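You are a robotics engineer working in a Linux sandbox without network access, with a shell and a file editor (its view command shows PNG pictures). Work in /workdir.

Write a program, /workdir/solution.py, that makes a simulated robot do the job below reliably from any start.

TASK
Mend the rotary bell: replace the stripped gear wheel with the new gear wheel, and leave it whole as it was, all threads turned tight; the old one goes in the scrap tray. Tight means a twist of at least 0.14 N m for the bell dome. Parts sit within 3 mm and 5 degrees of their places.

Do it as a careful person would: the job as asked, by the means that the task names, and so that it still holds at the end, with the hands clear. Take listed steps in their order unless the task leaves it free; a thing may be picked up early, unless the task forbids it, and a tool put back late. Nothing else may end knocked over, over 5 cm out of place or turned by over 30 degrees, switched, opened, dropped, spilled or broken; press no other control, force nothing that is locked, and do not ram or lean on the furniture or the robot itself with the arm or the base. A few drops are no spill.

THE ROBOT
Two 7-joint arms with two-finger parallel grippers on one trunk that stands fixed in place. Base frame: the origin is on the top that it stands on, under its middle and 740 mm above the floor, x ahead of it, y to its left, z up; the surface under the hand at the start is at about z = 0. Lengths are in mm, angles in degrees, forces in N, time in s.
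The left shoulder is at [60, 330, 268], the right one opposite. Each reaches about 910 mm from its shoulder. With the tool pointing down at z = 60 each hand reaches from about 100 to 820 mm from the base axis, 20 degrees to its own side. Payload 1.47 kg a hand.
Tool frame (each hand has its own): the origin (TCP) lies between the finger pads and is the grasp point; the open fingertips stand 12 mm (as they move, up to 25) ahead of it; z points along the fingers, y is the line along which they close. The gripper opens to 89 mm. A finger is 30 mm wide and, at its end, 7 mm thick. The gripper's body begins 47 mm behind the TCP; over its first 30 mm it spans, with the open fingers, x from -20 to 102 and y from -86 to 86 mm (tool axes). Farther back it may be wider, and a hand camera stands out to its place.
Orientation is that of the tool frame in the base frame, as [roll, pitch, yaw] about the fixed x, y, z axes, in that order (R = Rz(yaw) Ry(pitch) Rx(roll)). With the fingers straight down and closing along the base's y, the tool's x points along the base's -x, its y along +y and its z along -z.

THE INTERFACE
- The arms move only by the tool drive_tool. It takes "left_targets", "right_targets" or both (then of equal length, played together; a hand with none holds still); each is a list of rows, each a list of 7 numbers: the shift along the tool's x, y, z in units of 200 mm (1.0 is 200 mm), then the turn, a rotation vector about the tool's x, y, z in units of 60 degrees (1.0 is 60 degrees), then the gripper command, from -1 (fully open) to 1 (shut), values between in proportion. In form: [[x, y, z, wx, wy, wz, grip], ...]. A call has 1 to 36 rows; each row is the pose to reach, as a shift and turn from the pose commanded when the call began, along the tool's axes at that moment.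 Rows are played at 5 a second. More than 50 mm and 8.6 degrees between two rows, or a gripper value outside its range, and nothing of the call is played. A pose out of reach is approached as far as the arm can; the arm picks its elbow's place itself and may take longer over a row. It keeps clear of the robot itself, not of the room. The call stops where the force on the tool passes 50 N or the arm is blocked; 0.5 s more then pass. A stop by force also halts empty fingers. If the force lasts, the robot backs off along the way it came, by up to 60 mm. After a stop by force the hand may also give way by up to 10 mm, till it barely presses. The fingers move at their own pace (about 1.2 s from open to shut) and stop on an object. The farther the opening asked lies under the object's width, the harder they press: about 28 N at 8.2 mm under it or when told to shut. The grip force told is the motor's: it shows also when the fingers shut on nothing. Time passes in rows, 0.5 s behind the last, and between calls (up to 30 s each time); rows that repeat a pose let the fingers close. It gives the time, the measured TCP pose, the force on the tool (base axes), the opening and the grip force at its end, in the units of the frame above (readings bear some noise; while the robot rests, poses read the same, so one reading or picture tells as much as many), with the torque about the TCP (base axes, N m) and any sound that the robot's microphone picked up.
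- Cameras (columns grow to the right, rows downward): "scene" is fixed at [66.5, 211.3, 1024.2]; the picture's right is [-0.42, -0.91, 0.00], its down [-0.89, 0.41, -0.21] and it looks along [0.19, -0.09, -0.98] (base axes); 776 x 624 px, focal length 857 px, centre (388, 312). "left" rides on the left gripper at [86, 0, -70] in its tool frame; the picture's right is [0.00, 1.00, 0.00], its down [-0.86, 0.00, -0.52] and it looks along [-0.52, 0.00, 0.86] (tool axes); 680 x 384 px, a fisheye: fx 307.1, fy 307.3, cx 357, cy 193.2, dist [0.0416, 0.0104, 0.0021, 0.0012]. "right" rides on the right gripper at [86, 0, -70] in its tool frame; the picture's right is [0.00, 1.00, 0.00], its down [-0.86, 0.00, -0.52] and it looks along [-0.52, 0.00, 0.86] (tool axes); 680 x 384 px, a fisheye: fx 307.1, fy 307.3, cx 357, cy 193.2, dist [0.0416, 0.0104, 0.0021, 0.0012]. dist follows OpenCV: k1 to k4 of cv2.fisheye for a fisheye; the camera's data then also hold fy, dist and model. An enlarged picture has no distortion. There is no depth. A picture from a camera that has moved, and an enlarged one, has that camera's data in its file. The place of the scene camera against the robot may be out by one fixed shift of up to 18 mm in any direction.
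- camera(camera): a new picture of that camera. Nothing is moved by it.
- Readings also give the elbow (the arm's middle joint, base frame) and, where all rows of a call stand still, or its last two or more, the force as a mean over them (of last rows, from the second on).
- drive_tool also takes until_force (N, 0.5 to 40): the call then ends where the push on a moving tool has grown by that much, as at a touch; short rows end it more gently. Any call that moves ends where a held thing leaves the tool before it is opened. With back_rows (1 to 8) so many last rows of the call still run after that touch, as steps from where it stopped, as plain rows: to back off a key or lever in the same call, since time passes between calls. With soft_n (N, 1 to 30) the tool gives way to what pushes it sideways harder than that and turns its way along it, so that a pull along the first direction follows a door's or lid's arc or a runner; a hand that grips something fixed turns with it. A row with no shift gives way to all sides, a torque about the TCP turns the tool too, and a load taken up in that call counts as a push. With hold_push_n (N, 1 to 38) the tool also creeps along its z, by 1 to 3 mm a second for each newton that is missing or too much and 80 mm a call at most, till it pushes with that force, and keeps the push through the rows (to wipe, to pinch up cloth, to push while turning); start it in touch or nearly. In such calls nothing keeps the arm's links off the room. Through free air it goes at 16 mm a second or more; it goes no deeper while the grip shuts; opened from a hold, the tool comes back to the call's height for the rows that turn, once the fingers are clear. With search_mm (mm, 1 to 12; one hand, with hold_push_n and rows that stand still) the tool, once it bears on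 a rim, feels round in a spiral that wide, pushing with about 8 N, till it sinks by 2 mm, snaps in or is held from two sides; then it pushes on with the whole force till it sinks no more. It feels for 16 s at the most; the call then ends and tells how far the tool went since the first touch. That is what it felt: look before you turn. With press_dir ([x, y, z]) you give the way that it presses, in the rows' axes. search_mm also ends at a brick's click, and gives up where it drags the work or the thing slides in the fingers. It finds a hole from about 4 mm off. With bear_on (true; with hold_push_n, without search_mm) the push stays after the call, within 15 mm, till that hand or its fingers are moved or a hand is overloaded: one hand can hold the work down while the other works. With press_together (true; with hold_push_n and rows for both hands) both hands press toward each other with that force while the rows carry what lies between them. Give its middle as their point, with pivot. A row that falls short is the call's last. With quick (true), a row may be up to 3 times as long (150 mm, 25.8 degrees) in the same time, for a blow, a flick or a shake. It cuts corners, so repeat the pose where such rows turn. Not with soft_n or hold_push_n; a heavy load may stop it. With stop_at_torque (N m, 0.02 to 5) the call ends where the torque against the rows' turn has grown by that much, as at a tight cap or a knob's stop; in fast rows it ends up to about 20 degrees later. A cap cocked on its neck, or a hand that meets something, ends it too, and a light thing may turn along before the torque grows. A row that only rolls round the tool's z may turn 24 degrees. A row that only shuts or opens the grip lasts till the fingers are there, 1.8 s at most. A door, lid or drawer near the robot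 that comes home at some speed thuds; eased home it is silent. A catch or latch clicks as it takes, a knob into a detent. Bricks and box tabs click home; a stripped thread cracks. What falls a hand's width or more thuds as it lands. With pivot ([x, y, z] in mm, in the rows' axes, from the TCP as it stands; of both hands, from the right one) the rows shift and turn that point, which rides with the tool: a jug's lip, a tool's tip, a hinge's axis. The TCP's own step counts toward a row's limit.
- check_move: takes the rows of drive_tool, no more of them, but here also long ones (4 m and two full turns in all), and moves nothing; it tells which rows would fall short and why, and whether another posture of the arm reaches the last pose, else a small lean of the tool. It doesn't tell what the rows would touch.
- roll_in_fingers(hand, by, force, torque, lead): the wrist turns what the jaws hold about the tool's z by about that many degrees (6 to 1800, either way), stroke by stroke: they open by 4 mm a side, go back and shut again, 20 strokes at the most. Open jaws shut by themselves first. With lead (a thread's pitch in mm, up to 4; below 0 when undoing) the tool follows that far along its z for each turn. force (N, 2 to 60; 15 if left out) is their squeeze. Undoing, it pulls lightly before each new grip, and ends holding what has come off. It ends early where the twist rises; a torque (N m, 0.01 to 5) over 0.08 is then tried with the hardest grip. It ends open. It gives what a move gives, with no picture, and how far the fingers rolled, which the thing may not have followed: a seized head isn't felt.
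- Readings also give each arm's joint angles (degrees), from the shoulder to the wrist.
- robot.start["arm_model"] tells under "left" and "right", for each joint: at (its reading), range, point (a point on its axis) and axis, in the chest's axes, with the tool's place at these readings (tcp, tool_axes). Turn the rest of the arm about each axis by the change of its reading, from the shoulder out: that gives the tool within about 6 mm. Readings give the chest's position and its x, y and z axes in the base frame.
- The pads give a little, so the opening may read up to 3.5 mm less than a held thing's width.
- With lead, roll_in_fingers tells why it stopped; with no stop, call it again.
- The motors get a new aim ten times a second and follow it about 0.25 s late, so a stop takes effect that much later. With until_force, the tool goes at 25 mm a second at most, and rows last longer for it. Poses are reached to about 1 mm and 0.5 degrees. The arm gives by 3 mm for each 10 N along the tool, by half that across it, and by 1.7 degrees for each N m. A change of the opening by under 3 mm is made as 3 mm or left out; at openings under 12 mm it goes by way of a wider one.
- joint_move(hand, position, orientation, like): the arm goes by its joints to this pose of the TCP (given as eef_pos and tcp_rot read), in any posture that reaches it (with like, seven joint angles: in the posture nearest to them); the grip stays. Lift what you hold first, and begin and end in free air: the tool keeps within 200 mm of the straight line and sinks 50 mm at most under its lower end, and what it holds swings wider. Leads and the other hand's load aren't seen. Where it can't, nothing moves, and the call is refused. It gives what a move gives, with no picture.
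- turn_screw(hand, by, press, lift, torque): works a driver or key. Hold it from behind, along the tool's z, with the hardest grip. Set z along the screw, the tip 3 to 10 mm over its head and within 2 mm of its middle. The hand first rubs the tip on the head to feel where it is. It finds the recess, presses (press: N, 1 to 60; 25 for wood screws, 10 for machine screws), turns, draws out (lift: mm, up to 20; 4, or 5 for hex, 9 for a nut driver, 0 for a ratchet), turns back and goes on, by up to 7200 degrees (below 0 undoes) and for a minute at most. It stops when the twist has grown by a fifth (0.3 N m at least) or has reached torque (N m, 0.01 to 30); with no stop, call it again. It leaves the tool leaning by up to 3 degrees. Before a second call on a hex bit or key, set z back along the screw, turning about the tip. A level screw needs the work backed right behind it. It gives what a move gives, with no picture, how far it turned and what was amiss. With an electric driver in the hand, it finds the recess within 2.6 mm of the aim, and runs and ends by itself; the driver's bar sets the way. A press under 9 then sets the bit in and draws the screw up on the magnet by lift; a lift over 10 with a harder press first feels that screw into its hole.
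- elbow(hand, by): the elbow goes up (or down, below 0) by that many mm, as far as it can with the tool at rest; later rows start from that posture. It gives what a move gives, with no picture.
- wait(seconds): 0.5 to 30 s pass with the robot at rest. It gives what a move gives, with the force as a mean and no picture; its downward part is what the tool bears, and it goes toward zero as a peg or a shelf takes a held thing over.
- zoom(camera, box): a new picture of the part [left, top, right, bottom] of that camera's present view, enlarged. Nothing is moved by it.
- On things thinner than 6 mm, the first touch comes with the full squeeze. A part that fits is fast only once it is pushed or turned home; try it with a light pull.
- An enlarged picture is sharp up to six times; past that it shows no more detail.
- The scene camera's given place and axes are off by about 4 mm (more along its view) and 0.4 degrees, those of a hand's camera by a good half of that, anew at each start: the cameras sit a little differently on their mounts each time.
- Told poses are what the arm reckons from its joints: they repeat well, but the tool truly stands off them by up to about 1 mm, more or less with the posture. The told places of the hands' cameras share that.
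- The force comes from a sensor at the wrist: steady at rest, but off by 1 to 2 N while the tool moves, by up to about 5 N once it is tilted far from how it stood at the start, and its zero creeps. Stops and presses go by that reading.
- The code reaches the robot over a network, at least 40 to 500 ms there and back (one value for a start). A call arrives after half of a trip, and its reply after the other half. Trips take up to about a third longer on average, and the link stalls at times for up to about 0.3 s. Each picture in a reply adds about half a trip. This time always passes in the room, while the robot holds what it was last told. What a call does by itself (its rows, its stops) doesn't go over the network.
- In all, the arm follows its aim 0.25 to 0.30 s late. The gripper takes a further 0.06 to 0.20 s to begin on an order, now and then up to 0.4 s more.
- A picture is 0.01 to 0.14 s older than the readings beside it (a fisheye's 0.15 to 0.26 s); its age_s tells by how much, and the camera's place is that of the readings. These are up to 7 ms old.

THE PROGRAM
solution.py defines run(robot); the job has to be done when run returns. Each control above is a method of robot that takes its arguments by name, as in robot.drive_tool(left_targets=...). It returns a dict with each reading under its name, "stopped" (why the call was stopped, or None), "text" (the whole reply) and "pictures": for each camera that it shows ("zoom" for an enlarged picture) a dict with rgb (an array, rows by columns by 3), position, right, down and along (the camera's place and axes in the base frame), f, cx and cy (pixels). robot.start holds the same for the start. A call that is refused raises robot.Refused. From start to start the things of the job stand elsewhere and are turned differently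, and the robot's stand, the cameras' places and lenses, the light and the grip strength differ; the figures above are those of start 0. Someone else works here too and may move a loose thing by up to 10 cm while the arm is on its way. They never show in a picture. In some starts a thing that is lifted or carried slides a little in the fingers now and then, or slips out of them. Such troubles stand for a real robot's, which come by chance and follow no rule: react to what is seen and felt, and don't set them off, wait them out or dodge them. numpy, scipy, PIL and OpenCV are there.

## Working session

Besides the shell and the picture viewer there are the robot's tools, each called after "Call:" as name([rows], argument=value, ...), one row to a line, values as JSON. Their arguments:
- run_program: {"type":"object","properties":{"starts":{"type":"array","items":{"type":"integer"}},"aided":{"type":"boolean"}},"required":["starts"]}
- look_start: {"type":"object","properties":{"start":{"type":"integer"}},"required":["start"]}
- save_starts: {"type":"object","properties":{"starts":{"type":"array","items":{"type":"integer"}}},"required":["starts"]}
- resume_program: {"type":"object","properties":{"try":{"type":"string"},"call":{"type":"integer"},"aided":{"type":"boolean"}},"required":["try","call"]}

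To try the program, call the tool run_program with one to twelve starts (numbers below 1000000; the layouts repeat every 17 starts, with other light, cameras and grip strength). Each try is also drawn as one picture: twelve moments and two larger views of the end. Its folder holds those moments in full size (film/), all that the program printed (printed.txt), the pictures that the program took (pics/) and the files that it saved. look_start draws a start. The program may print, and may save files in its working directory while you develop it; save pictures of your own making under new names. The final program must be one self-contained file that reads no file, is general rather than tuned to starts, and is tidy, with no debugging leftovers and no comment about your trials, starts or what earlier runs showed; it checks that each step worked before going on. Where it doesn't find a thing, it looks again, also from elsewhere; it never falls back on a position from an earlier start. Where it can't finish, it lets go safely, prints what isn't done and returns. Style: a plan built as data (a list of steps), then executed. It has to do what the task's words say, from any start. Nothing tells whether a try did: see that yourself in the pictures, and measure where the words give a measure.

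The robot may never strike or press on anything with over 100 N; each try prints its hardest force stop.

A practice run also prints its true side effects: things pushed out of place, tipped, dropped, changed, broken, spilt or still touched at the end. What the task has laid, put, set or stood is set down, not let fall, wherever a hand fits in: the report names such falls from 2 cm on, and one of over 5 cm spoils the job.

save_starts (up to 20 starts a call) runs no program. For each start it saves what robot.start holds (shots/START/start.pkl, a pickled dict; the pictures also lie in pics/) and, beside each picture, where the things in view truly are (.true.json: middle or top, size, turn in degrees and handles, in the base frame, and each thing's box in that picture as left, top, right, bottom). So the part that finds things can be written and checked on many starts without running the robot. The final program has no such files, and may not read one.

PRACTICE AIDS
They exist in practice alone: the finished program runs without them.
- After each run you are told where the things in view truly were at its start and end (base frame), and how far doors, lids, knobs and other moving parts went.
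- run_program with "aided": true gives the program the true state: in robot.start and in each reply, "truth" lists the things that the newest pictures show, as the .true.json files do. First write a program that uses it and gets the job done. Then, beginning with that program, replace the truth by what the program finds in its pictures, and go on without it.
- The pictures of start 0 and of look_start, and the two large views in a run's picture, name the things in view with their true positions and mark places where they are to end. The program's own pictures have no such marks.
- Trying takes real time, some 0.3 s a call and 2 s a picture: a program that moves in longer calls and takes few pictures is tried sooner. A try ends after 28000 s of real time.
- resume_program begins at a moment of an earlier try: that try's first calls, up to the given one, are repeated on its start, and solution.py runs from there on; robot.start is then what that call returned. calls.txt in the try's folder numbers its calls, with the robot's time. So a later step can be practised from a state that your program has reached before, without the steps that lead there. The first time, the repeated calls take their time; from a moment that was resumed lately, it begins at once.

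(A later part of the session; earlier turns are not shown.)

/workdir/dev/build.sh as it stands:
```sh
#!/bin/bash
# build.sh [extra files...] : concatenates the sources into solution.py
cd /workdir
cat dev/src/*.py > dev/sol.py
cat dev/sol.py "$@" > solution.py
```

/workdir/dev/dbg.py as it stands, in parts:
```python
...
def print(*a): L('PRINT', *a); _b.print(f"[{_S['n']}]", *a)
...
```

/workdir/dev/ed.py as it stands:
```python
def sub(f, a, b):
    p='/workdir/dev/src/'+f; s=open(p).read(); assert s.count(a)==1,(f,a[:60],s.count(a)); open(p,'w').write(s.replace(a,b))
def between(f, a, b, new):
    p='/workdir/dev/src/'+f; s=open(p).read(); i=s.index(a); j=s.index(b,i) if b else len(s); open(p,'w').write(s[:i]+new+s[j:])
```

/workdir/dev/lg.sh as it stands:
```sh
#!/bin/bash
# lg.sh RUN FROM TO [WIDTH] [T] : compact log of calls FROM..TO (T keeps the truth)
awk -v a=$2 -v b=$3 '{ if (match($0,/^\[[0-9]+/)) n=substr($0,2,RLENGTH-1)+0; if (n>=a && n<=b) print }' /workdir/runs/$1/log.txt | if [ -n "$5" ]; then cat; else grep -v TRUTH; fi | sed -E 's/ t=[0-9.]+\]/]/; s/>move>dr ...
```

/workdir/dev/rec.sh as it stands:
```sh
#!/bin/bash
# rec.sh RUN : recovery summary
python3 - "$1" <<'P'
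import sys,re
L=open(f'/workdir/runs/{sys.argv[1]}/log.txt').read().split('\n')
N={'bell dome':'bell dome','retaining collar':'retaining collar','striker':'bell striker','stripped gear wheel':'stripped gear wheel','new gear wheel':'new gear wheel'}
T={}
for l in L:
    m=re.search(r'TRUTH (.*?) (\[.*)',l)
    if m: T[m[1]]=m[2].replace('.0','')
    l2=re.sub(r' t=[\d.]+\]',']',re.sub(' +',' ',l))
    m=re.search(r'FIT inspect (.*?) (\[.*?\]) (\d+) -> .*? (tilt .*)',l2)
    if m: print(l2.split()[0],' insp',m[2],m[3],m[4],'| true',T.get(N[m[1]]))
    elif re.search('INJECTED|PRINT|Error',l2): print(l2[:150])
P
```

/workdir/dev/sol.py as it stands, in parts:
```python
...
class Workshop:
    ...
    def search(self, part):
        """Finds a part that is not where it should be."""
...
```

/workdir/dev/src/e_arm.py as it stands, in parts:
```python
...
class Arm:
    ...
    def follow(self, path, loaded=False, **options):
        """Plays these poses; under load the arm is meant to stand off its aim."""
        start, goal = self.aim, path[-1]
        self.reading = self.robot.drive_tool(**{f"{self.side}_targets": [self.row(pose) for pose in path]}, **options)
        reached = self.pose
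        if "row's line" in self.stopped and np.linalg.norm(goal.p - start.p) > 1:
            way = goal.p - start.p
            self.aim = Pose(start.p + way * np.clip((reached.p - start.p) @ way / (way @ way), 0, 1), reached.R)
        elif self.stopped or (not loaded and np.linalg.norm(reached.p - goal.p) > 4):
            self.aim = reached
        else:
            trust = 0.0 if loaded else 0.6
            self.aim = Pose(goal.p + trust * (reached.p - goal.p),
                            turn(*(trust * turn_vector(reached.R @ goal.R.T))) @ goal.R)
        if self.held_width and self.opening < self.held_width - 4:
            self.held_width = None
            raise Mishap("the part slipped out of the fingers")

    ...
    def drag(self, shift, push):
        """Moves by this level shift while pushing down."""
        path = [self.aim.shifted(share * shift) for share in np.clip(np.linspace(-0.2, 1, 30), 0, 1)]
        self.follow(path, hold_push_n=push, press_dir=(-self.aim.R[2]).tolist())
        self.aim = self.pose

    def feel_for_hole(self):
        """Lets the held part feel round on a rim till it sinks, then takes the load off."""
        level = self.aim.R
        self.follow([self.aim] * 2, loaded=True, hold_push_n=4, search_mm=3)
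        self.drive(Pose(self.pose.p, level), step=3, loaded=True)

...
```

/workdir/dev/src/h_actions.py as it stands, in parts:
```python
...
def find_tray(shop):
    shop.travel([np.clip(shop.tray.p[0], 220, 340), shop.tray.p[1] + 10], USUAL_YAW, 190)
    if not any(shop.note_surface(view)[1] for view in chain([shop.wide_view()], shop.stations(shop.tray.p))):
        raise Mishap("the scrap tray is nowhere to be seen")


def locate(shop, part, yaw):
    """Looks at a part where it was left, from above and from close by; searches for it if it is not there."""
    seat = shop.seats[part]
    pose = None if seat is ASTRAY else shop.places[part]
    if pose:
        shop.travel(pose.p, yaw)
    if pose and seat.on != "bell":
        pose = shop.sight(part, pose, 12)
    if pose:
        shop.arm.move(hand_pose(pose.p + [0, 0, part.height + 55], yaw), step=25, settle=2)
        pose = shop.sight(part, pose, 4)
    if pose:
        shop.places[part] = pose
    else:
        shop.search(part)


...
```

```bash
cd /workdir; grep -h "feel_for_hole" runs/04*/log.txt runs/03[0-4]*/log.txt runs/02[5-9]*/log.txt | sed -E 's/ t=[0-9.]+\]/]/; s/rot \[[^]]*\]//; s/\{.hold_push[^}]*\}//; s/ J \[.*//; s/put_on>lower>//' | cut -c1-330 | head -40
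```

```text
[131] feel_for_hole 2  pos [392.4, 232.2, 36.4]  F [-0.8, 1.9, 4.5] Tz -0.01 op 12.0 25.4 ['the left tool went since the first touch: [3.6, -0.1, 0.0]']
[132] feel_for_hole>drive 3  pos [396.0, 230.8, 36.6]  F [-3.6, 1.5, 11.3] Tz 0.0 op 12.0 25.0 
[283] feel_for_hole 2  pos [318.8, 70.8, 99.3]  F [0.1, 0.1, 1.0] Tz 0.0 op 12.0 25.8 ['the left tool went since the first touch: [-0.3, -0.2, -11.0]', 'stopped in row 2: it sank and bears again, or is held from two sides; the commanded pose is now the measured one']
[284] feel_for_hole>drive 2  pos [319.0, 70.8, 99.3]  F [0.1, -0.1, 0.5] Tz 0.0 op 12.0 25.6 
[277] feel_for_hole 2  pos [318.4, 170.7, 99.6]  F [-0.4, 0.1, 0.7] Tz 0.0 op 12.2 25.2 ['the left tool went since the first touch: [-0.2, 0.6, -10.8]', 'stopped in row 2: it sank and bears again, or is held from two sides; the commanded pose is now the measured one']
[278] feel_for_hole>drive 2  pos [318.5, 170.5, 99.6]  F [-0.1, -0.4, 0.0] Tz 0.0 op 12.2 25.4 
[277] feel_for_hole 2  pos [317.7, 119.8, 99.6]  F [0.2, -0.2, 0.4] Tz 0.01 op 12.0 25.8 ['the left tool went since the first touch: [-0.9, -0.2, 0.1]', 'stopped in row 2: it sank and bears again, or is held from two sides; the commanded pose is now the measured one']
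[278] feel_for_hole>drive 2  pos [317.9, 120.0, 99.6]  F [-0.7, -0.1, 0.2] Tz 0.01 op 12.0 26.1 
[313] feel_for_hole 2  pos [317.7, 169.6, 99.5]  F [0.1, 0.2, 0.2] Tz -0.02 op 12.1 25.9 ['the left tool went since the first touch: [-0.6, -0.1, -11.1]', 'stopped in row 2: it sank and bears again, or is held from two sides; the commanded pose is now the measured one']
[314] feel_for_hole>drive 2  pos [317.8, 169.5, 99.5]  F [0.0, 0.3, 0.1] Tz -0.01 op 12.1 25.5 
[328] feel_for_hole 2  pos [267.0, 69.3, 91.8]  F [0.3, -0.1, -0.4] Tz 0.0 op 15.9 22.5 ['the left tool went since the first touch: [-0.9, 0.1, 0.0]', 'stopped in row 2: it sank and bears again, or is held from two sides; the commanded pose is now the measured one']
[329] feel_for_hole>drive 2  pos [267.2, 69.2, 91.8]  F [0.2, -0.1, -0.4] Tz -0.01 op 15.9 22.8 
[350] feel_for_hole 2  pos [317.8, 19.4, 97.9]  F [0.1, -0.6, 0.1] Tz -0.02 op 11.2 23.9 ['the left tool went since the first touch: [-0.6, 0.5, -12.7]', 'stopped in row 2: it sank and bears again, or is held from two sides; the commanded pose is now the measured one']
[351] feel_for_hole>drive 2  pos [317.7, 19.5, 97.9]  F [0.0, -0.7, -0.2] Tz -0.02 op 11.2 24.0 
[221] feel_for_hole 2  pos [267.0, 55.5, 85.9]  F [0.8, 0.8, 1.1] Tz -0.01 op 19.2 24.8 ['the left tool went since the first touch: [-1.0, 0.1, 0.0]', 'stopped in row 2: it sank and bears again, or is held from two sides; the commanded pose is now the measured one']
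[222] feel_for_hole>drive 2  pos [267.2, 55.7, 85.9]  F [0.2, 0.7, 0.2] Tz -0.01 op 19.2 24.5 
[314] feel_for_hole 2  pos [317.8, 19.9, 99.4]  F [0.6, 0.1, 1.2] Tz 0.01 op 12.0 24.9 ['the left tool went since the first touch: [-0.8, -0.2, 0.1]', 'stopped in row 2: it sank and bears again, or is held from two sides; the commanded pose is now the measured one']
[315] feel_for_hole>drive 2  pos [317.9, 20.2, 99.4]  F [0.3, 0.1, 0.5] Tz 0.01 op 12.0 25.5 
[200] feel_for_hole>_follow2 2  pos [389.1, 334.2, 46.9]  F [0.2, 0.5, 0.6] Tz 0.01 op 15.8 28.0 ['the left tool went since the first touch: [-0.2, 0.7, -10.0]', 'stopped in row 2: it sank and bears again, or is held from two sides; the commanded pose is now the measured one']
[201] lower>feel_for_hole>drive>_follow2 2  pos [389.1, 334.3, 46.9]  F [0.4, 0.2, 0.3] Tz 0.02 op 15.8 28.1 
[266] feel_for_hole>_follow2 2  pos [317.3, 105.7, 85.9]  F [0.9, 0.1, 0.9] Tz 0.01 op 19.1 23.9 ['the left tool went since the first touch: [-1.2, 0.4, 0.0]', 'stopped in row 2: it sank and bears again, or is held from two sides; the commanded pose is now the measured one']
[267] lower>feel_for_hole>drive>_follow2 2  pos [317.6, 105.7, 85.9]  F [1.0, 0.3, 0.3] Tz 0.01 op 19.1 24.7 
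[486] feel_for_hole>_follow2 2  pos [318.3, 119.4, 86.9]  F [0.8, 0.4, 0.7] Tz 0.01 op 56.8 24.1 ['the left tool went since the first touch: [-0.6, 2.6, -2.6]', 'stopped in row 2: it sank and bears again, or is held from two sides; the commanded pose is now the measured one']
[487] lower>feel_for_hole>drive>_follow2 2  pos [318.3, 119.3, 86.9]  F [0.4, 0.6, 0.8] Tz 0.02 op 56.8 24.8 
[575] feel_for_hole>_follow2 2  pos [318.5, 118.2, 87.0]  F [0.5, -0.3, 0.7] Tz 0.0 op 57.1 22.7 ['the left tool went since the first touch: [-0.5, 1.9, -2.4]', 'stopped in row 2: it sank and bears again, or is held from two sides; the commanded pose is now the measured one']
[576] lower>feel_for_hole>drive>_follow2 2  pos [318.4, 118.2, 87.0]  F [1.2, 0.2, 0.6] Tz -0.17 op 57.1 23.0 
[401] feel_for_hole>_follow2 2  pos [268.1, 70.5, 99.5]  F [-0.7, 0.6, 1.5] Tz 0.01 op 11.2 23.6 ['the left tool went since the first touch: [-0.4, -0.2, -10.7]', 'stopped in row 2: it sank and bears again, or is held from two sides; the commanded pose is now the measured one']
[402] lower>feel_for_hole>drive>_follow2 2  pos [268.2, 70.4, 99.5]  F [-0.5, 0.3, 1.0] Tz 0.01 op 11.2 23.1 
[456] feel_for_hole>_follow2 2  pos [318.9, 119.5, 92.5]  F [0.2, -0.6, 1.4] Tz 0.03 op 16.0 25.5 ['the left tool went since the first touch: [-0.4, 0.3, -15.9]', 'stopped in row 2: it sank and bears again, or is held from two sides; the commanded pose is now the measured one']
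[457] lower>feel_for_hole>drive>_follow2 2  pos [319.2, 119.5, 92.6]  F [0.7, -0.4, 0.5] Tz 0.04 op 16.0 24.8 
[491] feel_for_hole>_follow2 2  pos [318.1, 118.8, 99.1]  F [0.3, -0.2, 0.6] Tz 0.04 op 12.0 25.8 ['the left tool went since the first touch: [-0.2, 0.6, -11.2]', 'stopped in row 2: it sank and bears again, or is held from two sides; the commanded pose is now the measured one']
[492] lower>feel_for_hole>drive>_follow2 2  pos [318.2, 118.7, 99.1]  F [0.1, -0.3, 0.5] Tz 0.05 op 12.0 25.6 
[261] set_down>lower>feel_for_hole 2  pos [317.7, 170.7, 99.9]  F [0.2, 0.4, 0.9] Tz 0.0 op 11.9 23.9 ['the left tool went since the first touch: [-0.9, 0.3, -11.1]', 'stopped in row 2: it sank and bears again, or is held from two sides; the commanded pose is now the measured one']
[262] set_down>lower>feel_for_hole>drive 2  pos [317.8, 170.6, 99.9]  F [-0.1, 0.3, 0.5] Tz 0.0 op 11.9 24.0 
[244] set_down>lower>feel_for_hole 2  pos [267.2, 70.8, 91.5]  F [-0.3, -0.4, 1.1] Tz -0.02 op 16.1 27.3 ['the left tool went since the first touch: [-1.9, 0.9, -28.7]', 'stopped in row 2: it sank and bears again, or is held from two sides; the commanded pose is now the measured one']
[245] set_down>lower>feel_for_hole>drive 2  pos [268.2, 70.8, 91.6]  F [2.4, -0.1, -0.2] Tz -0.02 op 16.1 28.5 
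[276] set_down>lower>feel_for_hole 2  pos [268.2, 69.9, 99.5]  F [-0.3, 0.4, 1.0] Tz -0.02 op 12.0 25.0 ['the left tool went since the first touch: [-1.1, 0.6, -11.1]', 'stopped in row 2: it sank and bears again, or is held from two sides; the commanded pose is now the measured one']
[277] set_down>lower>feel_for_hole>drive 2  pos [268.3, 69.7, 99.5]  F [-0.3, 0.0, 0.4] Tz -0.03 op 12.0 25.5 
[327] set_down>lower>feel_for_hole 2  pos [268.8, 73.1, 91.1]  F [-3.3, 0.1, 3.2] Tz -0.05 op 56.8 27.6 ['the left tool went since the first touch: [0.6, 3.2, 0.6]']
[328] set_down>lower>feel_for_hole>drive 3  pos [268.8, 73.5, 91.2]  F [-5.0, -5.0, 2.1] Tz -0.05 op 56.8 27.5 
```

```bash
cd /workdir; python3 - <<'P'
import sys; sys.path.insert(0,'dev')
from ed import *
sub('e_arm.py','''        elif self.stopped or (not loaded and''','''        elif self.stopped or "hold_push_n" in options or (not loaded and''')
sub('e_arm.py','''        self.follow(path, hold_push_n=push, press_dir=(-self.aim.R[2]).tolist())
        self.aim = self.pose
''','''        self.follow(path, hold_push_n=push, press_dir=(-self.aim.R[2]).tolist())
''')
sub('e_arm.py','self.follow([self.aim] * 2, loaded=True, hold_push_n=4, search_mm=3)','self.follow([self.aim] * 2, hold_push_n=4, search_mm=3)')
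sub('h_actions.py','''    locate(shop, part, yaw)
    waist = (shop.tray''','''    locate(shop, part, yaw)
    find_tray(shop)
    waist = (shop.tray''')
P
dev/build.sh dev/dbg.py dev/x_inject.py
```

```text
(no output)
```

Call:
run_program(starts=[40,41,42,43,44,45,46,47], aided=true)

```text
start 40: the program ran to its end; ended at 262 s after 178 calls; force stops 0; side effects: none; picture: runs/042_start40/film.png
truly, at the start (base frame, mm): new gear wheel middle [265.0, -40.0, 6.0], turned 26.0 degrees; bell dome middle [268.0, 170.0, 74.0], turned -90.0 degrees; bell scrap top [145.0, -14.0, 4.0], turned -96.0 degrees; bell parts board middle [338.0, 340.0, 10.0], turned -90.0 degrees; bell leaflet middle [554.0, 225.0, 133.0], turned -88.0 degrees; blue plug middle [337.0, -138.0, 6.0], turned 90.0 degrees; thumb lever middle [246.0, 186.0, 56.0], turned to -0.0 degrees (shut 0.0, open 24.0); blue plug middle [337.0, -202.0, 6.0], turned 90.0 degrees
truly, at the end (base frame, mm): new gear wheel middle [265.0, -40.0, 6.0], turned 26.0 degrees; bell striker middle [268.0, 170.0, 64.0], turned -90.0 degrees; retaining collar middle [330.0, 262.0, 6.0], turned -11.0 degrees; bell dome middle [360.0, 39.0, 14.0], turned -141.0 degrees; stripped gear wheel middle [268.0, 155.0, 61.0], turned -90.0 degrees; bell scrap top [145.0, -14.0, 4.0], turned -96.0 degrees; thumb lever middle [246.0, 186.0, 56.0], turned to -0.0 degrees (shut 0.0, open 24.0); bell parts board middle [338.0, 340.0, 10.0], turned -90.0 degrees; bell leaflet middle [554.0, 225.0, 133.0], turned -88.0 degrees; scrap tray middle [145.0, -14.0, 13.0], turned -96.0 degrees; white plug middle [337.0, -357.0, 6.0], turned 90.0 degrees; black plug middle [337.0, -312.0, 6.0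], turned 90.0 degrees; black lead middle [237.0, -280.0, 3.0]; blue plug middle [337.0, -138.0, 6.0], turned 90.0 degrees; black plug middle [337.0, -248.0, 6.0], turned 90.0 degrees
truly, parts that move: thumb lever turns from 0 (shut) to 24 (open) degrees: -0 at the start, -0 to -0 on the way, -0 at the end
[116] put the collar on its peg: the part slipped out of the fingers
[150] put the collar on its peg: the fingers did not close on the retaining collar
[175] put the collar on its peg: the fingers did not close on the retaining collar
[178] Not done: put the collar on its peg; put the striker on its peg; measure the gear's pin; put the stripped gear wheel in the scrap tray; fit the new gear wheel; put the striker back; put the collar back; snap the collar home; start the dome on its thread; turn the dome tight; take the hand clear
calls 178 t 261.9

start 41: the program ran to its end; ended at 271 s after 181 calls; force stops 0; side effects: none; picture: runs/042_start41/film.png
truly, at the start (base frame, mm): new gear wheel middle [376.0, -73.0, 6.0], turned 9.0 degrees; bell dome middle [318.0, 20.0, 74.0], turned -90.0 degrees; bell scrap top [187.0, -157.0, 4.0], turned 50.0 degrees; thumb lever middle [296.0, 36.0, 56.0], turned to -0.0 degrees (shut 0.0, open 24.0); bell leaflet middle [550.0, 69.0, 133.0], turned -93.0 degrees; bell parts board middle [388.0, 190.0, 10.0], turned -90.0 degrees; blue plug middle [387.0, -288.0, 6.0], turned 90.0 degrees; blue plug middle [387.0, -352.0, 6.0], turned 90.0 degrees; blue lead middle [288.0, -320.0, 3.0]; black plug middle [387.0, -398.0, 6.0], turned 90.0 degrees; scrap tray middle [187.0, -157.0, 13.0], turned 50.0 degrees; black plug middle [387.0, -462.0, 6.0], turned 90.0 degrees; black lead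 middle [288.0, -430.0, 3.0]; white plug middle [387.0, -507.0, 6.0], turned 90.0 degrees
truly, at the end (base frame, mm): new gear wheel middle [376.0, -73.0, 6.0], turned 9.0 degrees; bell striker middle [318.0, 20.0, 64.0], turned -90.0 degrees; retaining collar middle [400.0, 107.0, 6.0], turned 125.0 degrees; bell dome middle [199.0, 19.0, 14.0], turned -146.0 degrees; stripped gear wheel middle [318.0, 6.0, 61.0], turned -90.0 degrees; bell scrap top [187.0, -157.0, 4.0], turned 50.0 degrees; thumb lever middle [296.0, 36.0, 56.0], turned to -0.0 degrees (shut 0.0, open 24.0); bell parts board middle [388.0, 190.0, 10.0], turned -90.0 degrees; bell leaflet middle [550.0, 69.0, 133.0], turned -93.0 degrees; black lead middle [288.0, -430.0, 3.0]; scrap tray middle [187.0, -157.0, 13.0], turned 50.0 degrees; white plug middle [387.0, -507.0, 6.0], turned 90.0 degrees; black plug middle [387.0, -462.0, 6.0], turned 90.0 degrees; black plug middle [387.0, -398.0, 6.0], turned 90.0 degrees; blue lead middle [288.0, -320.0, 3.0]; blue plug middle [387.0, -352.0, 6.0], turned 90.0 degrees
truly, parts that move: thumb lever turns from 0 (shut) to 24 (open) degrees: -0 at the start, -0 to -0 on the way, -0 at the end
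[117] put the collar on its peg: the part slipped out of the fingers
[152] put the collar on its peg: the fingers did not close on the retaining collar
[178] put the collar on its peg: the fingers did not close on the retaining collar
[181] Not done: put the collar on its peg; put the striker on its peg; measure the gear's pin; put the stripped gear wheel in the scrap tray; fit the new gear wheel; put the striker back; put the collar back; snap the collar home; start the dome on its thread; turn the dome tight; take the hand clear
calls 181 t 270.9

start 42: the program ran to its end; ended at 945 s after 527 calls; force stops 0; side effects: none; picture: runs/042_start42/film.png
truly, at the start (base frame, mm): new gear wheel middle [218.0, 23.0, 6.0], turned 6.0 degrees; bell dome middle [318.0, 120.0, 74.0], turned -90.0 degrees; bell scrap top [261.0, -98.0, 4.0], turned -61.0 degrees; thumb lever middle [296.0, 136.0, 56.0], turned to -0.0 degrees (shut 0.0, open 24.0); blue plug middle [387.0, -188.0, 6.0], turned 90.0 degrees; scrap tray middle [261.0, -98.0, 13.0], turned -61.0 degrees; blue plug middle [387.0, -252.0, 6.0], turned 90.0 degrees; blue lead middle [288.0, -220.0, 3.0]; bell parts board middle [388.0, 290.0, 10.0], turned -90.0 degrees; bell leaflet middle [576.0, 208.0, 133.0], turned -96.0 degrees; black plug middle [387.0, -298.0, 6.0], turned 90.0 degrees; black lead middle [288.0, -330.0, 3.0]; black plug middle [387.0, -362.0, 6.0], turned 90.0 degrees
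truly, at the end (base frame, mm): new gear wheel middle [318.0, 105.0, 61.0], turned 159.0 degrees; bell striker middle [318.0, 120.0, 64.0], turned -90.0 degrees; retaining collar middle [318.0, 120.0, 75.0], turned -89.0 degrees; bell dome middle [318.0, 120.0, 74.0], turned 45.0 degrees; stripped gear wheel middle [260.0, -99.0, 10.0], turned -136.0 degrees; bell scrap top [261.0, -98.0, 4.0], turned -61.0 degrees; thumb lever middle [296.0, 136.0, 56.0], turned to -0.0 degrees (shut 0.0, open 24.0); bell parts board middle [387.0, 289.0, 10.0], turned -90.0 degrees; bell leaflet middle [576.0, 208.0, 133.0], turned -96.0 degrees; scrap tray middle [261.0, -98.0, 13.0], turned -61.0 degrees; white plug middle [387.0, -407.0, 6.0], turned 90.0 degrees; black lead middle [288.0, -330.0, 3.0]; black plug middle [387.0, -362.0, 6.0], turned 90.0 degrees; blue plug middle [387.0, -188.0, 6.0], turned 90.0 degrees; black plug middle [387.0, -298.0, 6.0], turned 90.0 degrees; blue lead middle [288.0, -220.0, 3.0]
truly, parts that move: thumb lever turns from 0 (shut) to 24 (open) degrees: -0 at the start, -0 to -0 on the way, -0 at the end
[146] put the striker on its peg: the part slipped out of the fingers
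[239] fit the new gear wheel: the part slipped out of the fingers
[418] put the collar back: the part slipped out of the fingers
[527] The bell is mended.
calls 527 t 945.0

start 43: the program ran to its end; ended at 895 s after 543 calls; force stops 0; side effects: none; picture: runs/042_start43/film.png
truly, at the start (base frame, mm): new gear wheel middle [330.0, -8.0, 6.0], turned 180.0 degrees; bell dome middle [318.0, 120.0, 74.0], turned -90.0 degrees; bell scrap top [409.0, 97.0, 4.0], turned 92.0 degrees; blue plug middle [387.0, -188.0, 6.0], turned 90.0 degrees; thumb lever middle [296.0, 136.0, 56.0], turned to -0.0 degrees (shut 0.0, open 24.0); scrap tray middle [409.0, 97.0, 13.0], turned 92.0 degrees; bell leaflet middle [613.0, 100.0, 133.0], turned -89.0 degrees; blue plug middle [387.0, -252.0, 6.0], turned 90.0 degrees; blue lead middle [288.0, -220.0, 3.0]; bell parts board middle [388.0, 290.0, 10.0], turned -90.0 degrees; black plug middle [387.0, -298.0, 6.0], turned 90.0 degrees; black lead middle [287.0, -330.0, 3.0]; black plug middle [387.0, -362.0, 6.0], turned 90.0 degrees
truly, at the end (base frame, mm): new gear wheel middle [318.0, 105.0, 61.0], turned 173.0 degrees; bell striker middle [318.0, 120.0, 64.0], turned 63.0 degrees; bell dome middle [318.0, 120.0, 74.0], turned -63.0 degrees; stripped gear wheel middle [408.0, 98.0, 10.0], turned -2.0 degrees; bell scrap top [409.0, 97.0, 4.0], turned 92.0 degrees; thumb lever middle [296.0, 136.0, 56.0], turned to -0.0 degrees (shut 0.0, open 24.0); scrap tray middle [409.0, 97.0, 13.0], turned 92.0 degrees; bell parts board middle [387.0, 289.0, 10.0], turned -90.0 degrees; bell leaflet middle [613.0, 100.0, 133.0], turned -89.0 degrees; white plug middle [387.0, -407.0, 6.0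], turned 90.0 degrees; black lead middle [287.0, -330.0, 3.0]; black plug middle [387.0, -362.0, 6.0], turned 90.0 degrees; blue plug middle [387.0, -188.0, 6.0], turned 90.0 degrees; black plug middle [387.0, -298.0, 6.0], turned 90.0 degrees; blue lead middle [288.0, -220.0, 3.0]; blue plug middle [387.0, -252.0, 6.0], turned 90.0 degrees
truly, parts that move: thumb lever turns from 0 (shut) to 24 (open) degrees: -0 at the start, -0 to -0 on the way, -0 at the end
[73] unscrew the dome and set it aside: the part slipped out of the fingers
[203] put the striker on its peg: the part slipped out of the fingers
[543] The bell is mended.
calls 543 t 894.4

start 44: the program ran to its end; ended at 975 s after 558 calls; force stops 0; side effects: none; picture: runs/042_start44/film.png
truly, at the start (base frame, mm): new gear wheel middle [166.0, 13.0, 6.0], turned -169.0 degrees; bell dome middle [268.0, 120.0, 74.0], turned -90.0 degrees; bell scrap top [331.0, -14.0, 4.0], turned -32.0 degrees; bell leaflet middle [556.0, 148.0, 133.0], turned -95.0 degrees; scrap tray middle [331.0, -14.0, 13.0], turned -32.0 degrees; thumb lever middle [246.0, 136.0, 56.0], turned to -0.0 degrees (shut 0.0, open 24.0); bell parts board middle [338.0, 290.0, 10.0], turned -90.0 degrees; blue plug middle [337.0, -188.0, 6.0], turned 90.0 degrees; blue plug middle [337.0, -252.0, 6.0], turned 90.0 degrees; black plug middle [337.0, -298.0, 6.0], turned 90.0 degrees
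truly, at the end (base frame, mm): new gear wheel middle [268.0, 105.0, 61.0], turned -101.0 degrees; bell striker middle [180.0, -96.0, 8.0], turned -82.0 degrees; retaining collar middle [167.0, -101.0, 4.0], turned -21.0 degrees; bell dome middle [268.0, 120.0, 74.0], turned -155.0 degrees; stripped gear wheel middle [330.0, -14.0, 10.0], turned -115.0 degrees; bell scrap top [331.0, -14.0, 4.0], turned -32.0 degrees; thumb lever middle [246.0, 136.0, 56.0], turned to -0.0 degrees (shut 0.0, open 24.0); scrap tray middle [331.0, -14.0, 13.0], turned -32.0 degrees; bell parts board middle [339.0, 290.0, 10.0], turned -90.0 degrees; bell leaflet middle [556.0, 148.0, 133.0], turned -95.0 degrees; white plug middle [337.0, -407.0, 6.0], turned 90.0 degrees; black plug middle [337.0, -362.0, 6.0], turned 90.0 degrees; black lead middle [238.0, -330.0, 3.0]; black plug middle [337.0, -298.0, 6.0], turned 90.0 degrees; blue plug middle [337.0, -188.0, 6.0], turned 90.0 degrees; blue lead middle [238.0, -220.0, 3.0]
truly, parts that move: thumb lever turns from 0 (shut) to 24 (open) degrees: -0 at the start, -0 to -0 on the way, -0 at the end
[175] put the stripped gear wheel in the scrap tray: the part slipped out of the fingers
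[343] start the dome on its thread: the part slipped out of the fingers
[367] start the dome on its thread: the part slipped out of the fingers
[558] The bell is mended.
calls 558 t 975.4

start 45: the program ran to its end; ended at 602 s after 372 calls; force stops 0; side effects: none; picture: runs/042_start45/film.png
truly, at the start (base frame, mm): new gear wheel middle [350.0, -137.0, 6.0], turned -29.0 degrees; bell dome middle [318.0, -30.0, 74.0], turned -90.0 degrees; bell scrap top [412.0, -8.0, 4.0], turned -166.0 degrees; blue plug middle [387.0, -338.0, 6.0], turned 90.0 degrees; blue plug middle [387.0, -402.0, 6.0], turned 90.0 degrees; blue lead middle [288.0, -370.0, 3.0]; thumb lever middle [296.0, -14.0, 56.0], turned to -0.0 degrees (shut 0.0, open 24.0); black plug middle [387.0, -448.0, 6.0], turned 90.0 degrees; bell leaflet middle [608.0, -25.0, 133.0], turned -94.0 degrees; scrap tray middle [412.0, -8.0, 13.0], turned -166.0 degrees; bell parts board middle [388.0, 140.0, 10.0], turned -90.0 degrees; black lead middle [288.0, -480.0, 3.0]; black plug middle [387.0, -512.0, 6.0], turned 90.0 degrees; white plug middle [387.0, -557.0, 6.0], turned 90.0 degrees
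truly, at the end (base frame, mm): new gear wheel middle [318.0, -44.0, 61.0], turned -48.0 degrees; bell dome middle [318.0, -30.0, 74.0], turned 43.0 degrees; stripped gear wheel middle [413.0, -10.0, 10.0], turned -90.0 degrees; bell scrap top [412.0, -8.0, 4.0], turned -166.0 degrees; thumb lever middle [296.0, -14.0, 56.0], turned to -0.0 degrees (shut 0.0, open 24.0); scrap tray middle [412.0, -8.0, 13.0], turned -166.0 degrees; bell parts board middle [388.0, 140.0, 10.0], turned -90.0 degrees; bell leaflet middle [608.0, -25.0, 133.0], turned -94.0 degrees; black lead middle [288.0, -480.0, 3.0]; black plug middle [387.0, -512.0, 6.0], turned 90.0 degrees; black plug middle [387.0, -448.0, 6.0], turned 90.0 degrees; blue lead middle [288.0, -370.0, 3.0]; white plug middle [387.0, -557.0, 6.0], turned 90.0 degrees; blue plug middle [387.0, -402.0, 6.0], turned 90.0 degrees; blue plug middle [387.0, -338.0, 6.0], turned 90.0 degrees
truly, parts that move: thumb lever turns from 0 (shut) to 24 (open) degrees: -0 at the start, -0 to -0 on the way, -0 at the end
[319] start the dome on its thread: the part slipped out of the fingers
[372] The bell is mended.
calls 372 t 602.0

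start 46: the program ran to its end; ended at 649 s after 375 calls; force stops 0; side effects: none; picture: runs/042_start46/film.png
truly, at the start (base frame, mm): new gear wheel middle [251.0, 101.0, 6.0], turned 35.0 degrees; bell dome middle [318.0, 120.0, 74.0], turned -90.0 degrees; bell scrap top [370.0, -3.0, 4.0], turned -58.0 degrees; scrap tray middle [370.0, -3.0, 13.0], turned -58.0 degrees; blue plug middle [387.0, -188.0, 6.0], turned 90.0 degrees; thumb lever middle [296.0, 136.0, 56.0], turned to -0.0 degrees (shut 0.0, open 24.0); bell parts board middle [388.0, 290.0, 10.0], turned -90.0 degrees; bell leaflet middle [612.0, 111.0, 133.0], turned -93.0 degrees; blue plug middle [387.0, -252.0, 6.0], turned 90.0 degrees; blue lead middle [288.0, -220.0, 3.0]; black plug middle [387.0, -298.0, 6.0], turned 90.0 degrees; black lead middle [287.0, -330.0, 3.0]; black plug middle [387.0, -362.0, 6.0], turned 90.0 degrees
truly, at the end (base frame, mm): new gear wheel middle [318.0, 105.0, 61.0], turned 118.0 degrees; bell striker middle [318.0, 120.0, 64.0], turned -90.0 degrees; retaining collar middle [318.0, 120.0, 75.0], turned -92.0 degrees; bell dome middle [318.0, 120.0, 74.0], turned 39.0 degrees; stripped gear wheel middle [364.0, -4.0, 10.0], turned -135.0 degrees; bell scrap top [370.0, -3.0, 4.0], turned -58.0 degrees; thumb lever middle [296.0, 136.0, 56.0], turned to -0.0 degrees (shut 0.0, open 24.0); scrap tray middle [370.0, -3.0, 13.0], turned -58.0 degrees; bell parts board middle [388.0, 289.0, 10.0], turned -90.0 degrees; bell leaflet middle [612.0, 111.0, 133.0], turned -93.0 degrees; white plug middle [387.0, -407.0, 6.0], turned 90.0 degrees; black lead middle [287.0, -330.0, 3.0]; black plug middle [387.0, -362.0, 6.0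], turned 90.0 degrees; blue plug middle [387.0, -188.0, 6.0], turned 90.0 degrees; black plug middle [387.0, -298.0, 6.0], turned 90.0 degrees; blue lead middle [288.0, -220.0, 3.0]
truly, parts that move: thumb lever turns from 0 (shut) to 24 (open) degrees: -0 at the start, -0 to -0 on the way, -0 at the end
[375] The bell is mended.
calls 375 t 648.8

start 47: the program ran to its end; ended at 852 s after 487 calls; force stops 0; side effects: none; picture: runs/042_start47/film.png
truly, at the start (base frame, mm): new gear wheel middle [171.0, 39.0, 6.0], turned 118.0 degrees; bell dome middle [318.0, 70.0, 74.0], turned -90.0 degrees; bell scrap top [365.0, -69.0, 4.0], turned -34.0 degrees; scrap tray middle [365.0, -69.0, 13.0], turned -34.0 degrees; blue plug middle [387.0, -238.0, 6.0], turned 90.0 degrees; thumb lever middle [296.0, 86.0, 56.0], turned to -0.0 degrees (shut 0.0, open 24.0); blue lead middle [288.0, -270.0, 3.0]; blue plug middle [387.0, -302.0, 6.0], turned 90.0 degrees; bell parts board middle [388.0, 240.0, 10.0], turned -90.0 degrees; black plug middle [387.0, -348.0, 6.0], turned 90.0 degrees; bell leaflet middle [615.0, 80.0, 133.0], turned -90.0 degrees; black lead middle [288.0, -380.0, 3.0]; black plug middle [387.0, -412.0, 6.0], turned 90.0 degrees
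truly, at the end (base frame, mm): new gear wheel middle [318.0, 55.0, 61.0], turned 113.0 degrees; bell striker middle [318.0, 70.0, 64.0], turned -90.0 degrees; retaining collar middle [318.0, 70.0, 75.0], turned -56.0 degrees; bell dome middle [318.0, 70.0, 74.0], turned -74.0 degrees; stripped gear wheel middle [365.0, -68.0, 10.0], turned -98.0 degrees; bell scrap top [365.0, -69.0, 4.0], turned -34.0 degrees; thumb lever middle [296.0, 86.0, 56.0], turned to -0.0 degrees (shut 0.0, open 24.0); scrap tray middle [365.0, -69.0, 13.0], turned -34.0 degrees; bell parts board middle [388.0, 239.0, 10.0], turned -90.0 degrees; bell leaflet middle [615.0, 80.0, 133.0], turned -90.0 degrees; black lead middle [288.0, -380.0, 3.0]; white plug middle [387.0, -457.0, 6.0], turned 90.0 degrees; black plug middle [387.0, -412.0, 6.0], turned 90.0 degrees; black plug middle [387.0, -348.0, 6.0], turned 90.0 degrees; blue plug middle [387.0, -238.0, 6.0], turned 90.0 degrees; blue plug middle [387.0, -302.0, 6.0], turned 90.0 degrees
truly, parts that move: thumb lever turns from 0 (shut) to 24 (open) degrees: -0 at the start, -0 to -0 on the way, -0 at the end
[75] unscrew the dome and set it aside: the part slipped out of the fingers
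[235] put the stripped gear wheel in the scrap tray: the part slipped out of the fingers
[347] put the collar back: the part slipped out of the fingers
[487] The bell is mended.
calls 487 t 851.7
```

```bash
cd /workdir; dev/rec.sh 042_start44 | cut -c1-170; dev/lg.sh 042_start44 340 372 190 T | grep -v check | grep -v -E "TRUTH (scrap|bell parts|stripped|new)" | sed -E 's/ J \[.*//; s/>_follow2//' | grep -v "inspect>travel" 
```

```text
[174] INJECTED stripped gear wheel
[175] PRINT put the stripped gear wheel in the scrap tray: the part slipped out of the fingers
[189]  insp [269. 106. 55.] 14 tilt 0.3 mid [268.1 105.2 60.4] like 0.51 score 0.38 43s | true [268, 106, 61] -99 0
[342] INJECTED bell dome
[343] PRINT start the dome on its thread: the part slipped out of the fingers
[357]  insp [268. 120. 55.] 14 tilt 21.8 mid [268.4 120.3 75.7] like 0.43 score 0.29 46s | true [27, -97, 14] -42 180
[367] PRINT start the dome on its thread: the part slipped out of the fingers
[389]  insp [201. -79. 0.] 14 tilt 40.3 mid [212. -91.2 29.7] like 0.00 score 0.11 8s | true [27, -97, 14] -42 180
[402]  insp [ 24. -96. 0.] 12 tilt 179.1 mid [ 27.9 -96.5 12.8] like 0.66 score 0.48 10s | true [27, -97, 14] -42 180
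[430]  insp [180. -40. 0.] 14 tilt 179.7 mid [179.5 -41. 15. ] like 0.83 score 0.64 10s | true [179, -41, 14] -27 180
[463]  insp [181. -82. 0.] 14 tilt 16.6 mid [170.9 -86.4 23.5] like 0.00 score 0.13 7s | true [181, -32, 14] -41 180
[474]  insp [182. -32. 0.] 12 tilt 179.1 mid [180.8 -31.7 14.8] like 0.82 score 0.63 9s | true [181, -32, 14] -41 180
[506]  insp [181. -79. 0.] 14 tilt 2.2 mid [183.4 -95.5 14.7] like 0.59 score 0.47 11s | true [184, -95, 14] 23 0
[558] PRINT The bell is mended.
[340] take_standing>mv 4 pos [199.8, -79.4, 31.4] yaw -90.0 F [0.0, -0.3, -0.2] Tz -0.01 op 57.7 26.2
[340] TRUTH bell dome [200.0, -80.0, 22.0] -140.0 0
[341] rise>mv 7 pos [199.8, -79.9, 141.6] yaw -90.0 F [0.0, -0.2, -0.2] Tz -0.01 op 57.7 26.0
[341] TRUTH bell dome [200.0, -80.0, 132.0] -140.0 0
[342] move>drive>drive_tool 9 pos [267.9, 120.3, 142.4] yaw -90.1 F [0.0, -0.3, 0.4] Tz 0.0 op 72.2 0.0
[342] TRUTH bell dome [28.0, -92.0, 16.0] -33.0 162
[342] INJECTED bell dome
[343] move>drive>drive_tool 1 pos [267.9, 120.3, 142.3] yaw -90.1 F [0.1, -0.3, 0.4] Tz 0.0 op 48.0 0.1
[343] TRUTH bell dome [27.0, -97.0, 14.0] -42.0 180
[343] PRINT start the dome on its thread: the part slipped out of the fingers
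[344] let_go>grip 1 pos [267.9, 120.3, 142.3] yaw -90.1 F [-0.1, -0.3, 0.4] Tz 0.0 op 48.0 0.0
[345] let_go>open_fingers>grip 1 pos [267.9, 120.3, 142.3] yaw -90.1 F [0.1, -0.2, 0.4] Tz 0.0 op 65.9 0.0
[346] open_fingers>mv 4 pos [268.4, 120.0, 153.9] yaw -90.1 F [0.0, -0.3, 0.1] Tz -0.01 op 65.9 0.1
[347] put_on>pick_up>grip 1 pos [268.4, 119.9, 153.8] yaw -90.1 F [0.0, -0.3, 0.2] Tz -0.01 op 74.9 0.1
[348] locate>search>grip 1 pos [268.4, 119.9, 153.8] yaw -90.1 F [0.1, -0.3, 0.1] Tz 0.0 op 60.1 0.1
[350] travel>mv 4 pos [267.3, 170.1, 141.7] yaw -90.1 F [0.1, -0.3, 0.3] Tz 0.0 op 60.1 0.1
[353] travel>mv 5 pos [177.9, 120.5, 142.3] yaw -90.1 F [0.1, 0.0, 0.1] Tz -0.01 op 60.1 0.1
[356] travel>mv 7 pos [358.2, 120.3, 141.8] yaw -89.8 F [-0.1, -0.2, 0.3] Tz -0.01 op 60.1 0.1
[357] FIT inspect bell dome [268. 120. 55.] 14 -> [264.28 123.5 62.73] yaw 41.6 tilt 21.8 mid [268.4 120.3 75.7] like 0.43 score 0.29 46s
[359] take_fallen>reach_in>grip 1 pos [358.0, 120.4, 141.8] yaw -89.8 F [0.1, -0.3, 0.5] Tz -0.01 op 69.8 0.1
[360] travel>mv 4 pos [267.8, 120.5, 141.9] yaw -89.8 F [0.3, -0.2, 0.4] Tz 0.0 op 69.8 0.1
[361] reach_in>travel>swing 3 pos [268.3, 120.5, 141.6] yaw -38.2 F [0.0, -0.3, 0.3] Tz 0.0 op 69.8 0.1
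[362] travel>mv 3 pos [272.2, 117.1, 141.9] yaw -38.5 F [0.0, -0.2, 0.3] Tz 0.0 op 69.8 0.1
[363] reach_in>mv 2 pos [272.2, 117.2, 141.9] yaw -38.5 F [0.0, 0.0, 0.4] Tz 0.0 op 69.8 0.1
[364] reach_in>mv 6 {uf 5} pos [271.9, 117.5, 92.5] yaw -38.5 F [0.2, -0.3, 0.6] Tz -0.01 op 69.8 0.0
[365] take_fallen>reach_in>drive 8 {uf 4} pos [271.9, 117.6, 82.1] yaw -38.5 F [0.0, -0.2, 0.4] Tz 0.0 op 69.8 0.0
[366] take_fallen>close_fingers>grip 1 pos [270.4, 110.7, 83.8] yaw -39.4 F [-8.4, -14.7, 2.7] Tz -0.22 op 26.9 27.7
[366] TRUTH bell striker [268.0, 120.0, 64.0] -33.0 0
[367] take_fallen>mv 11 pos [275.9, 113.7, 104.1] yaw -38.4 F [-7.0, 3.3, -2.4] Tz 0.0 op 16.0 27.4 ['heard: pop']
[367] TRUTH bell striker [268.0, 120.0, 79.0] -46.0 2
[367] TRUTH retaining collar [268.0, 120.0, 90.0] -105.0 2
[367] PRINT start the dome on its thread: the part slipped out of the fingers
[368] let_go>grip 1 pos [275.9, 113.7, 104.2] yaw -38.4 F [-6.9, 3.3, -2.2] Tz 0.01 op 16.0 27.9
[369] let_go>drive 13 {uf 8} pos [280.0, 111.4, 141.8] yaw -38.4 F [-0.1, -0.2, 0.3] Tz -0.01 op 16.0 27.9
[369] TRUTH bell striker [273.0, 117.0, 116.0] -46.0 3
[369] TRUTH retaining collar [272.0, 117.0, 127.0] -105.0 3
[370] TRUTH bell striker [272.0, 117.0, 116.0] -46.0 3
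[371] lay_down>travel>swing 3 pos [279.9, 111.3, 141.6] yaw -89.7 F [0.0, -0.2, 0.2] Tz -0.01 op 16.0 27.4
[371] TRUTH bell striker [280.0, 121.0, 116.0] -97.0 3
[371] TRUTH retaining collar [280.0, 121.0, 127.0] -156.0 3
[372] travel>mv 8 pos [192.6, -91.0, 142.4] yaw -89.8 F [0.1, -0.2, 0.3] Tz -0.01 op 16.0 28.1
[372] TRUTH bell striker [193.0, -82.0, 117.0] -97.0 3
[372] TRUTH retaining collar [193.0, -82.0, 128.0] -156.0 3
```

```bash
cd /workdir; dev/rec.sh 042_start40 | cut -c1-170; dev/lg.sh 042_start40 140 151 190 T | grep -v check | grep -v -E "TRUTH (scrap|bell parts|stripped|new)" | sed -E 's/ J \[.*//; s/>_follow2//' | grep -v "inspect>travel"; dev/rec.sh 042_start43 | cut -c1-170; grep "TRUTH bell striker" runs/042_start43/log.txt | head -8
```

```text
[115] INJECTED retaining collar
[116] PRINT put the collar on its peg: the part slipped out of the fingers
[130]  insp [324. 319. 10.] 14 tilt 7.9 mid [338.5 328.6 6.3] like 0.00 score 0.15 1s | true [330, 261, 6] -8 90
[141]  insp [330. 260. 0.] 12 tilt 91.1 mid [330.5 260.6 5.6] like 0.64 score 0.47 1s | true [330, 261, 6] -8 90
[150] PRINT put the collar on its peg: the fingers did not close on the retaining collar
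[166]  insp [330. 257. 0.] 14 tilt 88.5 mid [329.8 260.7 5.1] like 0.70 score 0.53 1s | true [330, 261, 6] -9 90
[175] PRINT put the collar on its peg: the fingers did not close on the retaining collar
[178] PRINT Not done: put the collar on its peg; put the striker on its peg; measure the gear's pin; put the stripped gear wheel in the scrap tray; fi
[140] travel>mv 5 pos [329.9, 214.5, 142.0] yaw -90.1 F [0.0, 0.1, -0.1] Tz -0.01 op 60.0 0.1
[141] FIT inspect retaining collar [330. 260. 0.] 12 -> [329.85 256.65 5.71] yaw 171.0 tilt 91.1 mid [330.5 260.6 5.6] like 0.64 score 0.47 1s
[143] take_fallen>reach_in>grip 1 pos [329.8, 214.6, 142.0] yaw -90.1 F [0.0, 0.1, 0.0] Tz -0.01 op 24.0 0.0
[144] travel>mv 3 pos [268.0, 170.5, 141.7] yaw -90.1 F [0.1, 0.1, 0.2] Tz 0.0 op 24.0 0.1
[145] reach_in>travel>swing 9 pos [268.5, 170.5, 142.2] yaw 80.4 F [-0.1, 0.2, 0.1] Tz 0.0 op 24.0 0.1
[146] travel>mv 5 pos [332.0, 271.4, 142.0] yaw 80.7 F [0.1, 0.1, 0.1] Tz -0.01 op 24.0 0.0
[147] reach_in>mv 2 pos [332.0, 271.3, 142.1] yaw 80.6 F [0.0, 0.0, 0.1] Tz -0.01 op 24.0 0.1
[148] reach_in>mv 12 {uf 5} pos [332.9, 271.0, 36.6] yaw 81.2 F [0.0, 0.1, 0.4] Tz -0.01 op 24.0 0.0
[149] take_fallen>reach_in>drive 8 {uf 4} pos [332.6, 272.1, 35.2] yaw 81.2 F [-0.1, 0.2, 0.8] Tz -0.01 op 24.0 0.1 ['stopped in row 3: TOUCH']
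[150] take_fallen>close_fingers>grip 1 pos [333.2, 271.1, 35.9] yaw 81.2 F [-0.2, 0.2, 2.6] Tz 0.0 op 0.0 21.5
[150] TRUTH retaining collar [331.0, 260.0, 6.0] -8.0 90
[150] PRINT put the collar on its peg: the fingers did not close on the retaining collar
[151] let_go>grip 1 pos [333.1, 271.1, 35.8] yaw 81.2 F [-0.2, 0.2, 2.6] Tz 0.0 op 0.0 22.1
[151] TRUTH retaining collar [331.0, 260.0, 6.0] -9.0 90
[72] INJECTED bell dome
[73] PRINT unscrew the dome and set it aside: the part slipped out of the fingers
[88]  insp [317. 119. 55.] 14 tilt 62.5 mid [331.2 118.7 61.9] like 0.51 score 0.41 45s | true [332, 119, 62] 39 63
[124]  insp [180. 120. 0.] 14 tilt 2.4 mid [178.2 119.4 13.2] like 0.59 score 0.45 10s | true [179, 120, 14] 109 0
[202] INJECTED striker
[203] PRINT put the striker on its peg: the part slipped out of the fingers
[217]  insp [388. 305. 10.] 14 tilt 11.5 mid [399. 294.2 9.1] like 0.00 score 0.20 12s | true [327, 315, 9] -87 180
[228]  insp [328. 312. 0.] 12 tilt 179.6 mid [326.8 315.8 8.6] like 0.64 score 0.49 7s | true [327, 315, 9] -87 180
[249]  insp [311. 315. 0.] 14 tilt 179.4 mid [312.4 314.2 8. ] like 0.77 score 0.61 8s | true [312, 313, 9] -86 180
[268]  insp [296. 313. 0.] 14 tilt 73.1 mid [294.7 313.8 6.2] like 0.70 score 0.57 9s | true [294, 313, 7] -85 73
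[303]  insp [200. -38. 0.] 14 tilt 2.1 mid [199.9 -37.1 9.2] like 0.59 score 0.48 15s | true [199, -37, 9] 174 0
[543] PRINT The bell is mended.
[82 t=122.1]       TRUTH bell striker [318.0, 120.0, 64.0] -117.0 0
[171 t=286.7]       TRUTH bell striker [318.0, 120.0, 64.0] -110.0 0
[200 t=324.2]       TRUTH bell striker [318.0, 120.0, 101.0] -110.0 0
[201 t=325.2]       TRUTH bell striker [318.0, 120.0, 114.0] -110.0 0
[202 t=328.0]       TRUTH bell striker [327.0, 315.0, 9.0] -87.0 180
[236 t=385.2]       TRUTH bell striker [313.0, 313.0, 9.0] -86.0 178
[237 t=387.2]       TRUTH bell striker [312.0, 313.0, 9.0] -86.0 180
[256 t=422.3]       TRUTH bell striker [294.0, 312.0, 7.0] -85.0 74
```

```bash
cd /workdir; python3 - <<'P'
import re,glob,numpy as np
N={'bell dome':'bell dome','retaining collar':'retaining collar','striker':'bell striker','stripped gear wheel':'stripped gear wheel','new gear wheel':'new gear wheel'}
good=[];bad=[]
for f in sorted(glob.glob('runs/03[2-9]_*/log.txt')+glob.glob('runs/04*/log.txt')):
    T={}
    for l in open(f):
        m=re.search(r'TRUTH (.*?) (\[.*\]) (\S+) (\S+)',l)
        if m: T[m[1]]=(np.array(eval(m[2])),float(m[4]))
        m=re.search(r'FIT inspect (.*?) \[.*tilt (\S+) mid \[(.*?)\] like (\S+) score (\S+)',l)
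        if m and N[m[1]] in T:
            c,t=T[N[m[1]]]; e=np.linalg.norm(np.array([float(x) for x in m[3].split()])-c)
            (good if e<5 else bad).append((float(m[4]),float(m[5]),m[1][:8],f[5:16],round(e,1),round(abs(t-float(m[2])))))
good.sort(); bad.sort(reverse=True)
print(len(good)); [print(g) for g in good[:12]]
print(len(bad)); [print(g) for g in bad[:10]]
P
ls runs/042_start40/film | head -20
```

```text
77
(0.48, 0.34, 'stripped', '034_start4/', np.float64(1.1), 0)
(0.51, 0.38, 'stripped', '042_start44', np.float64(1.0), 0)
(0.51, 0.41, 'bell dom', '042_start43', np.float64(0.9), 0)
(0.52, 0.38, 'stripped', '042_start47', np.float64(1.2), 1)
(0.54, 0.4, 'striker', '034_start9/', np.float64(1.6), 2)
(0.54, 0.43, 'striker', '034_start9/', np.float64(1.7), 3)
(0.55, 0.41, 'stripped', '034_start5/', np.float64(1.1), 1)
(0.56, 0.4, 'stripped', '034_start10', np.float64(0.6), 1)
(0.56, 0.41, 'striker', '034_start9/', np.float64(1.0), 3)
(0.56, 0.43, 'bell dom', '034_start9/', np.float64(0.5), 1)
(0.58, 0.44, 'striker', '034_start9/', np.float64(2.2), 1)
(0.59, 0.43, 'stripped', '034_start10', np.float64(1.6), 1)
32
(0.49, 0.31, 'bell dom', '034_start4/', np.float64(9.3), 144)
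(0.43, 0.29, 'bell dom', '042_start44', np.float64(330.6), 158)
(0.36, 0.27, 'stripped', '034_start10', np.float64(228.7), 39)
(0.34, 0.23, 'bell dom', '034_start7/', np.float64(12.8), 18)
(0.34, 0.21, 'striker', '037_start5/', np.float64(13.7), 110)
(0.28, 0.16, 'bell dom', '034_start4/', np.float64(24.6), 117)
(0.25, 0.25, 'new gear', '042_start42', np.float64(136.1), 45)
(0.25, 0.21, 'striker', '037_start5/', np.float64(7.2), 85)
(0.25, 0.15, 'bell dom', '034_start4/', np.float64(17.3), 2)
(0.24, 0.15, 'bell dom', '034_start8/', np.float64(22.0), 142)
00_0s.png
01_17s.png
02_36s.png
03_54s.png
04_74s.png
05_92s.png
06_114s.png
07_138s.png
08_165s.png
09_196s.png
10_235s.png
11_262s.png
```

```bash
cd /workdir; ls runs/041_start206/film; python3 - <<'P'
from PIL import Image
import glob
a=Image.open(sorted(glob.glob('runs/041_start206/film/*.png'))[11]).crop((380,60,620,300)).resize((600,600),Image.LANCZOS)
b=Image.open('start0/pics/000_scene.png').crop((480,0,776,296)).resize((600,600),Image.LANCZOS)
m=Image.new('RGB',(1200,600)); m.paste(a,(0,0)); m.paste(b,(600,0)); m.save('/tmp/m.png')
P
```

```text
00_0s.png
01_37s.png
02_63s.png
03_103s.png
04_154s.png
05_193s.png
06_278s.png
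07_346s.png
08_477s.png
09_654s.png
10_726s.png
11_873s.png
```

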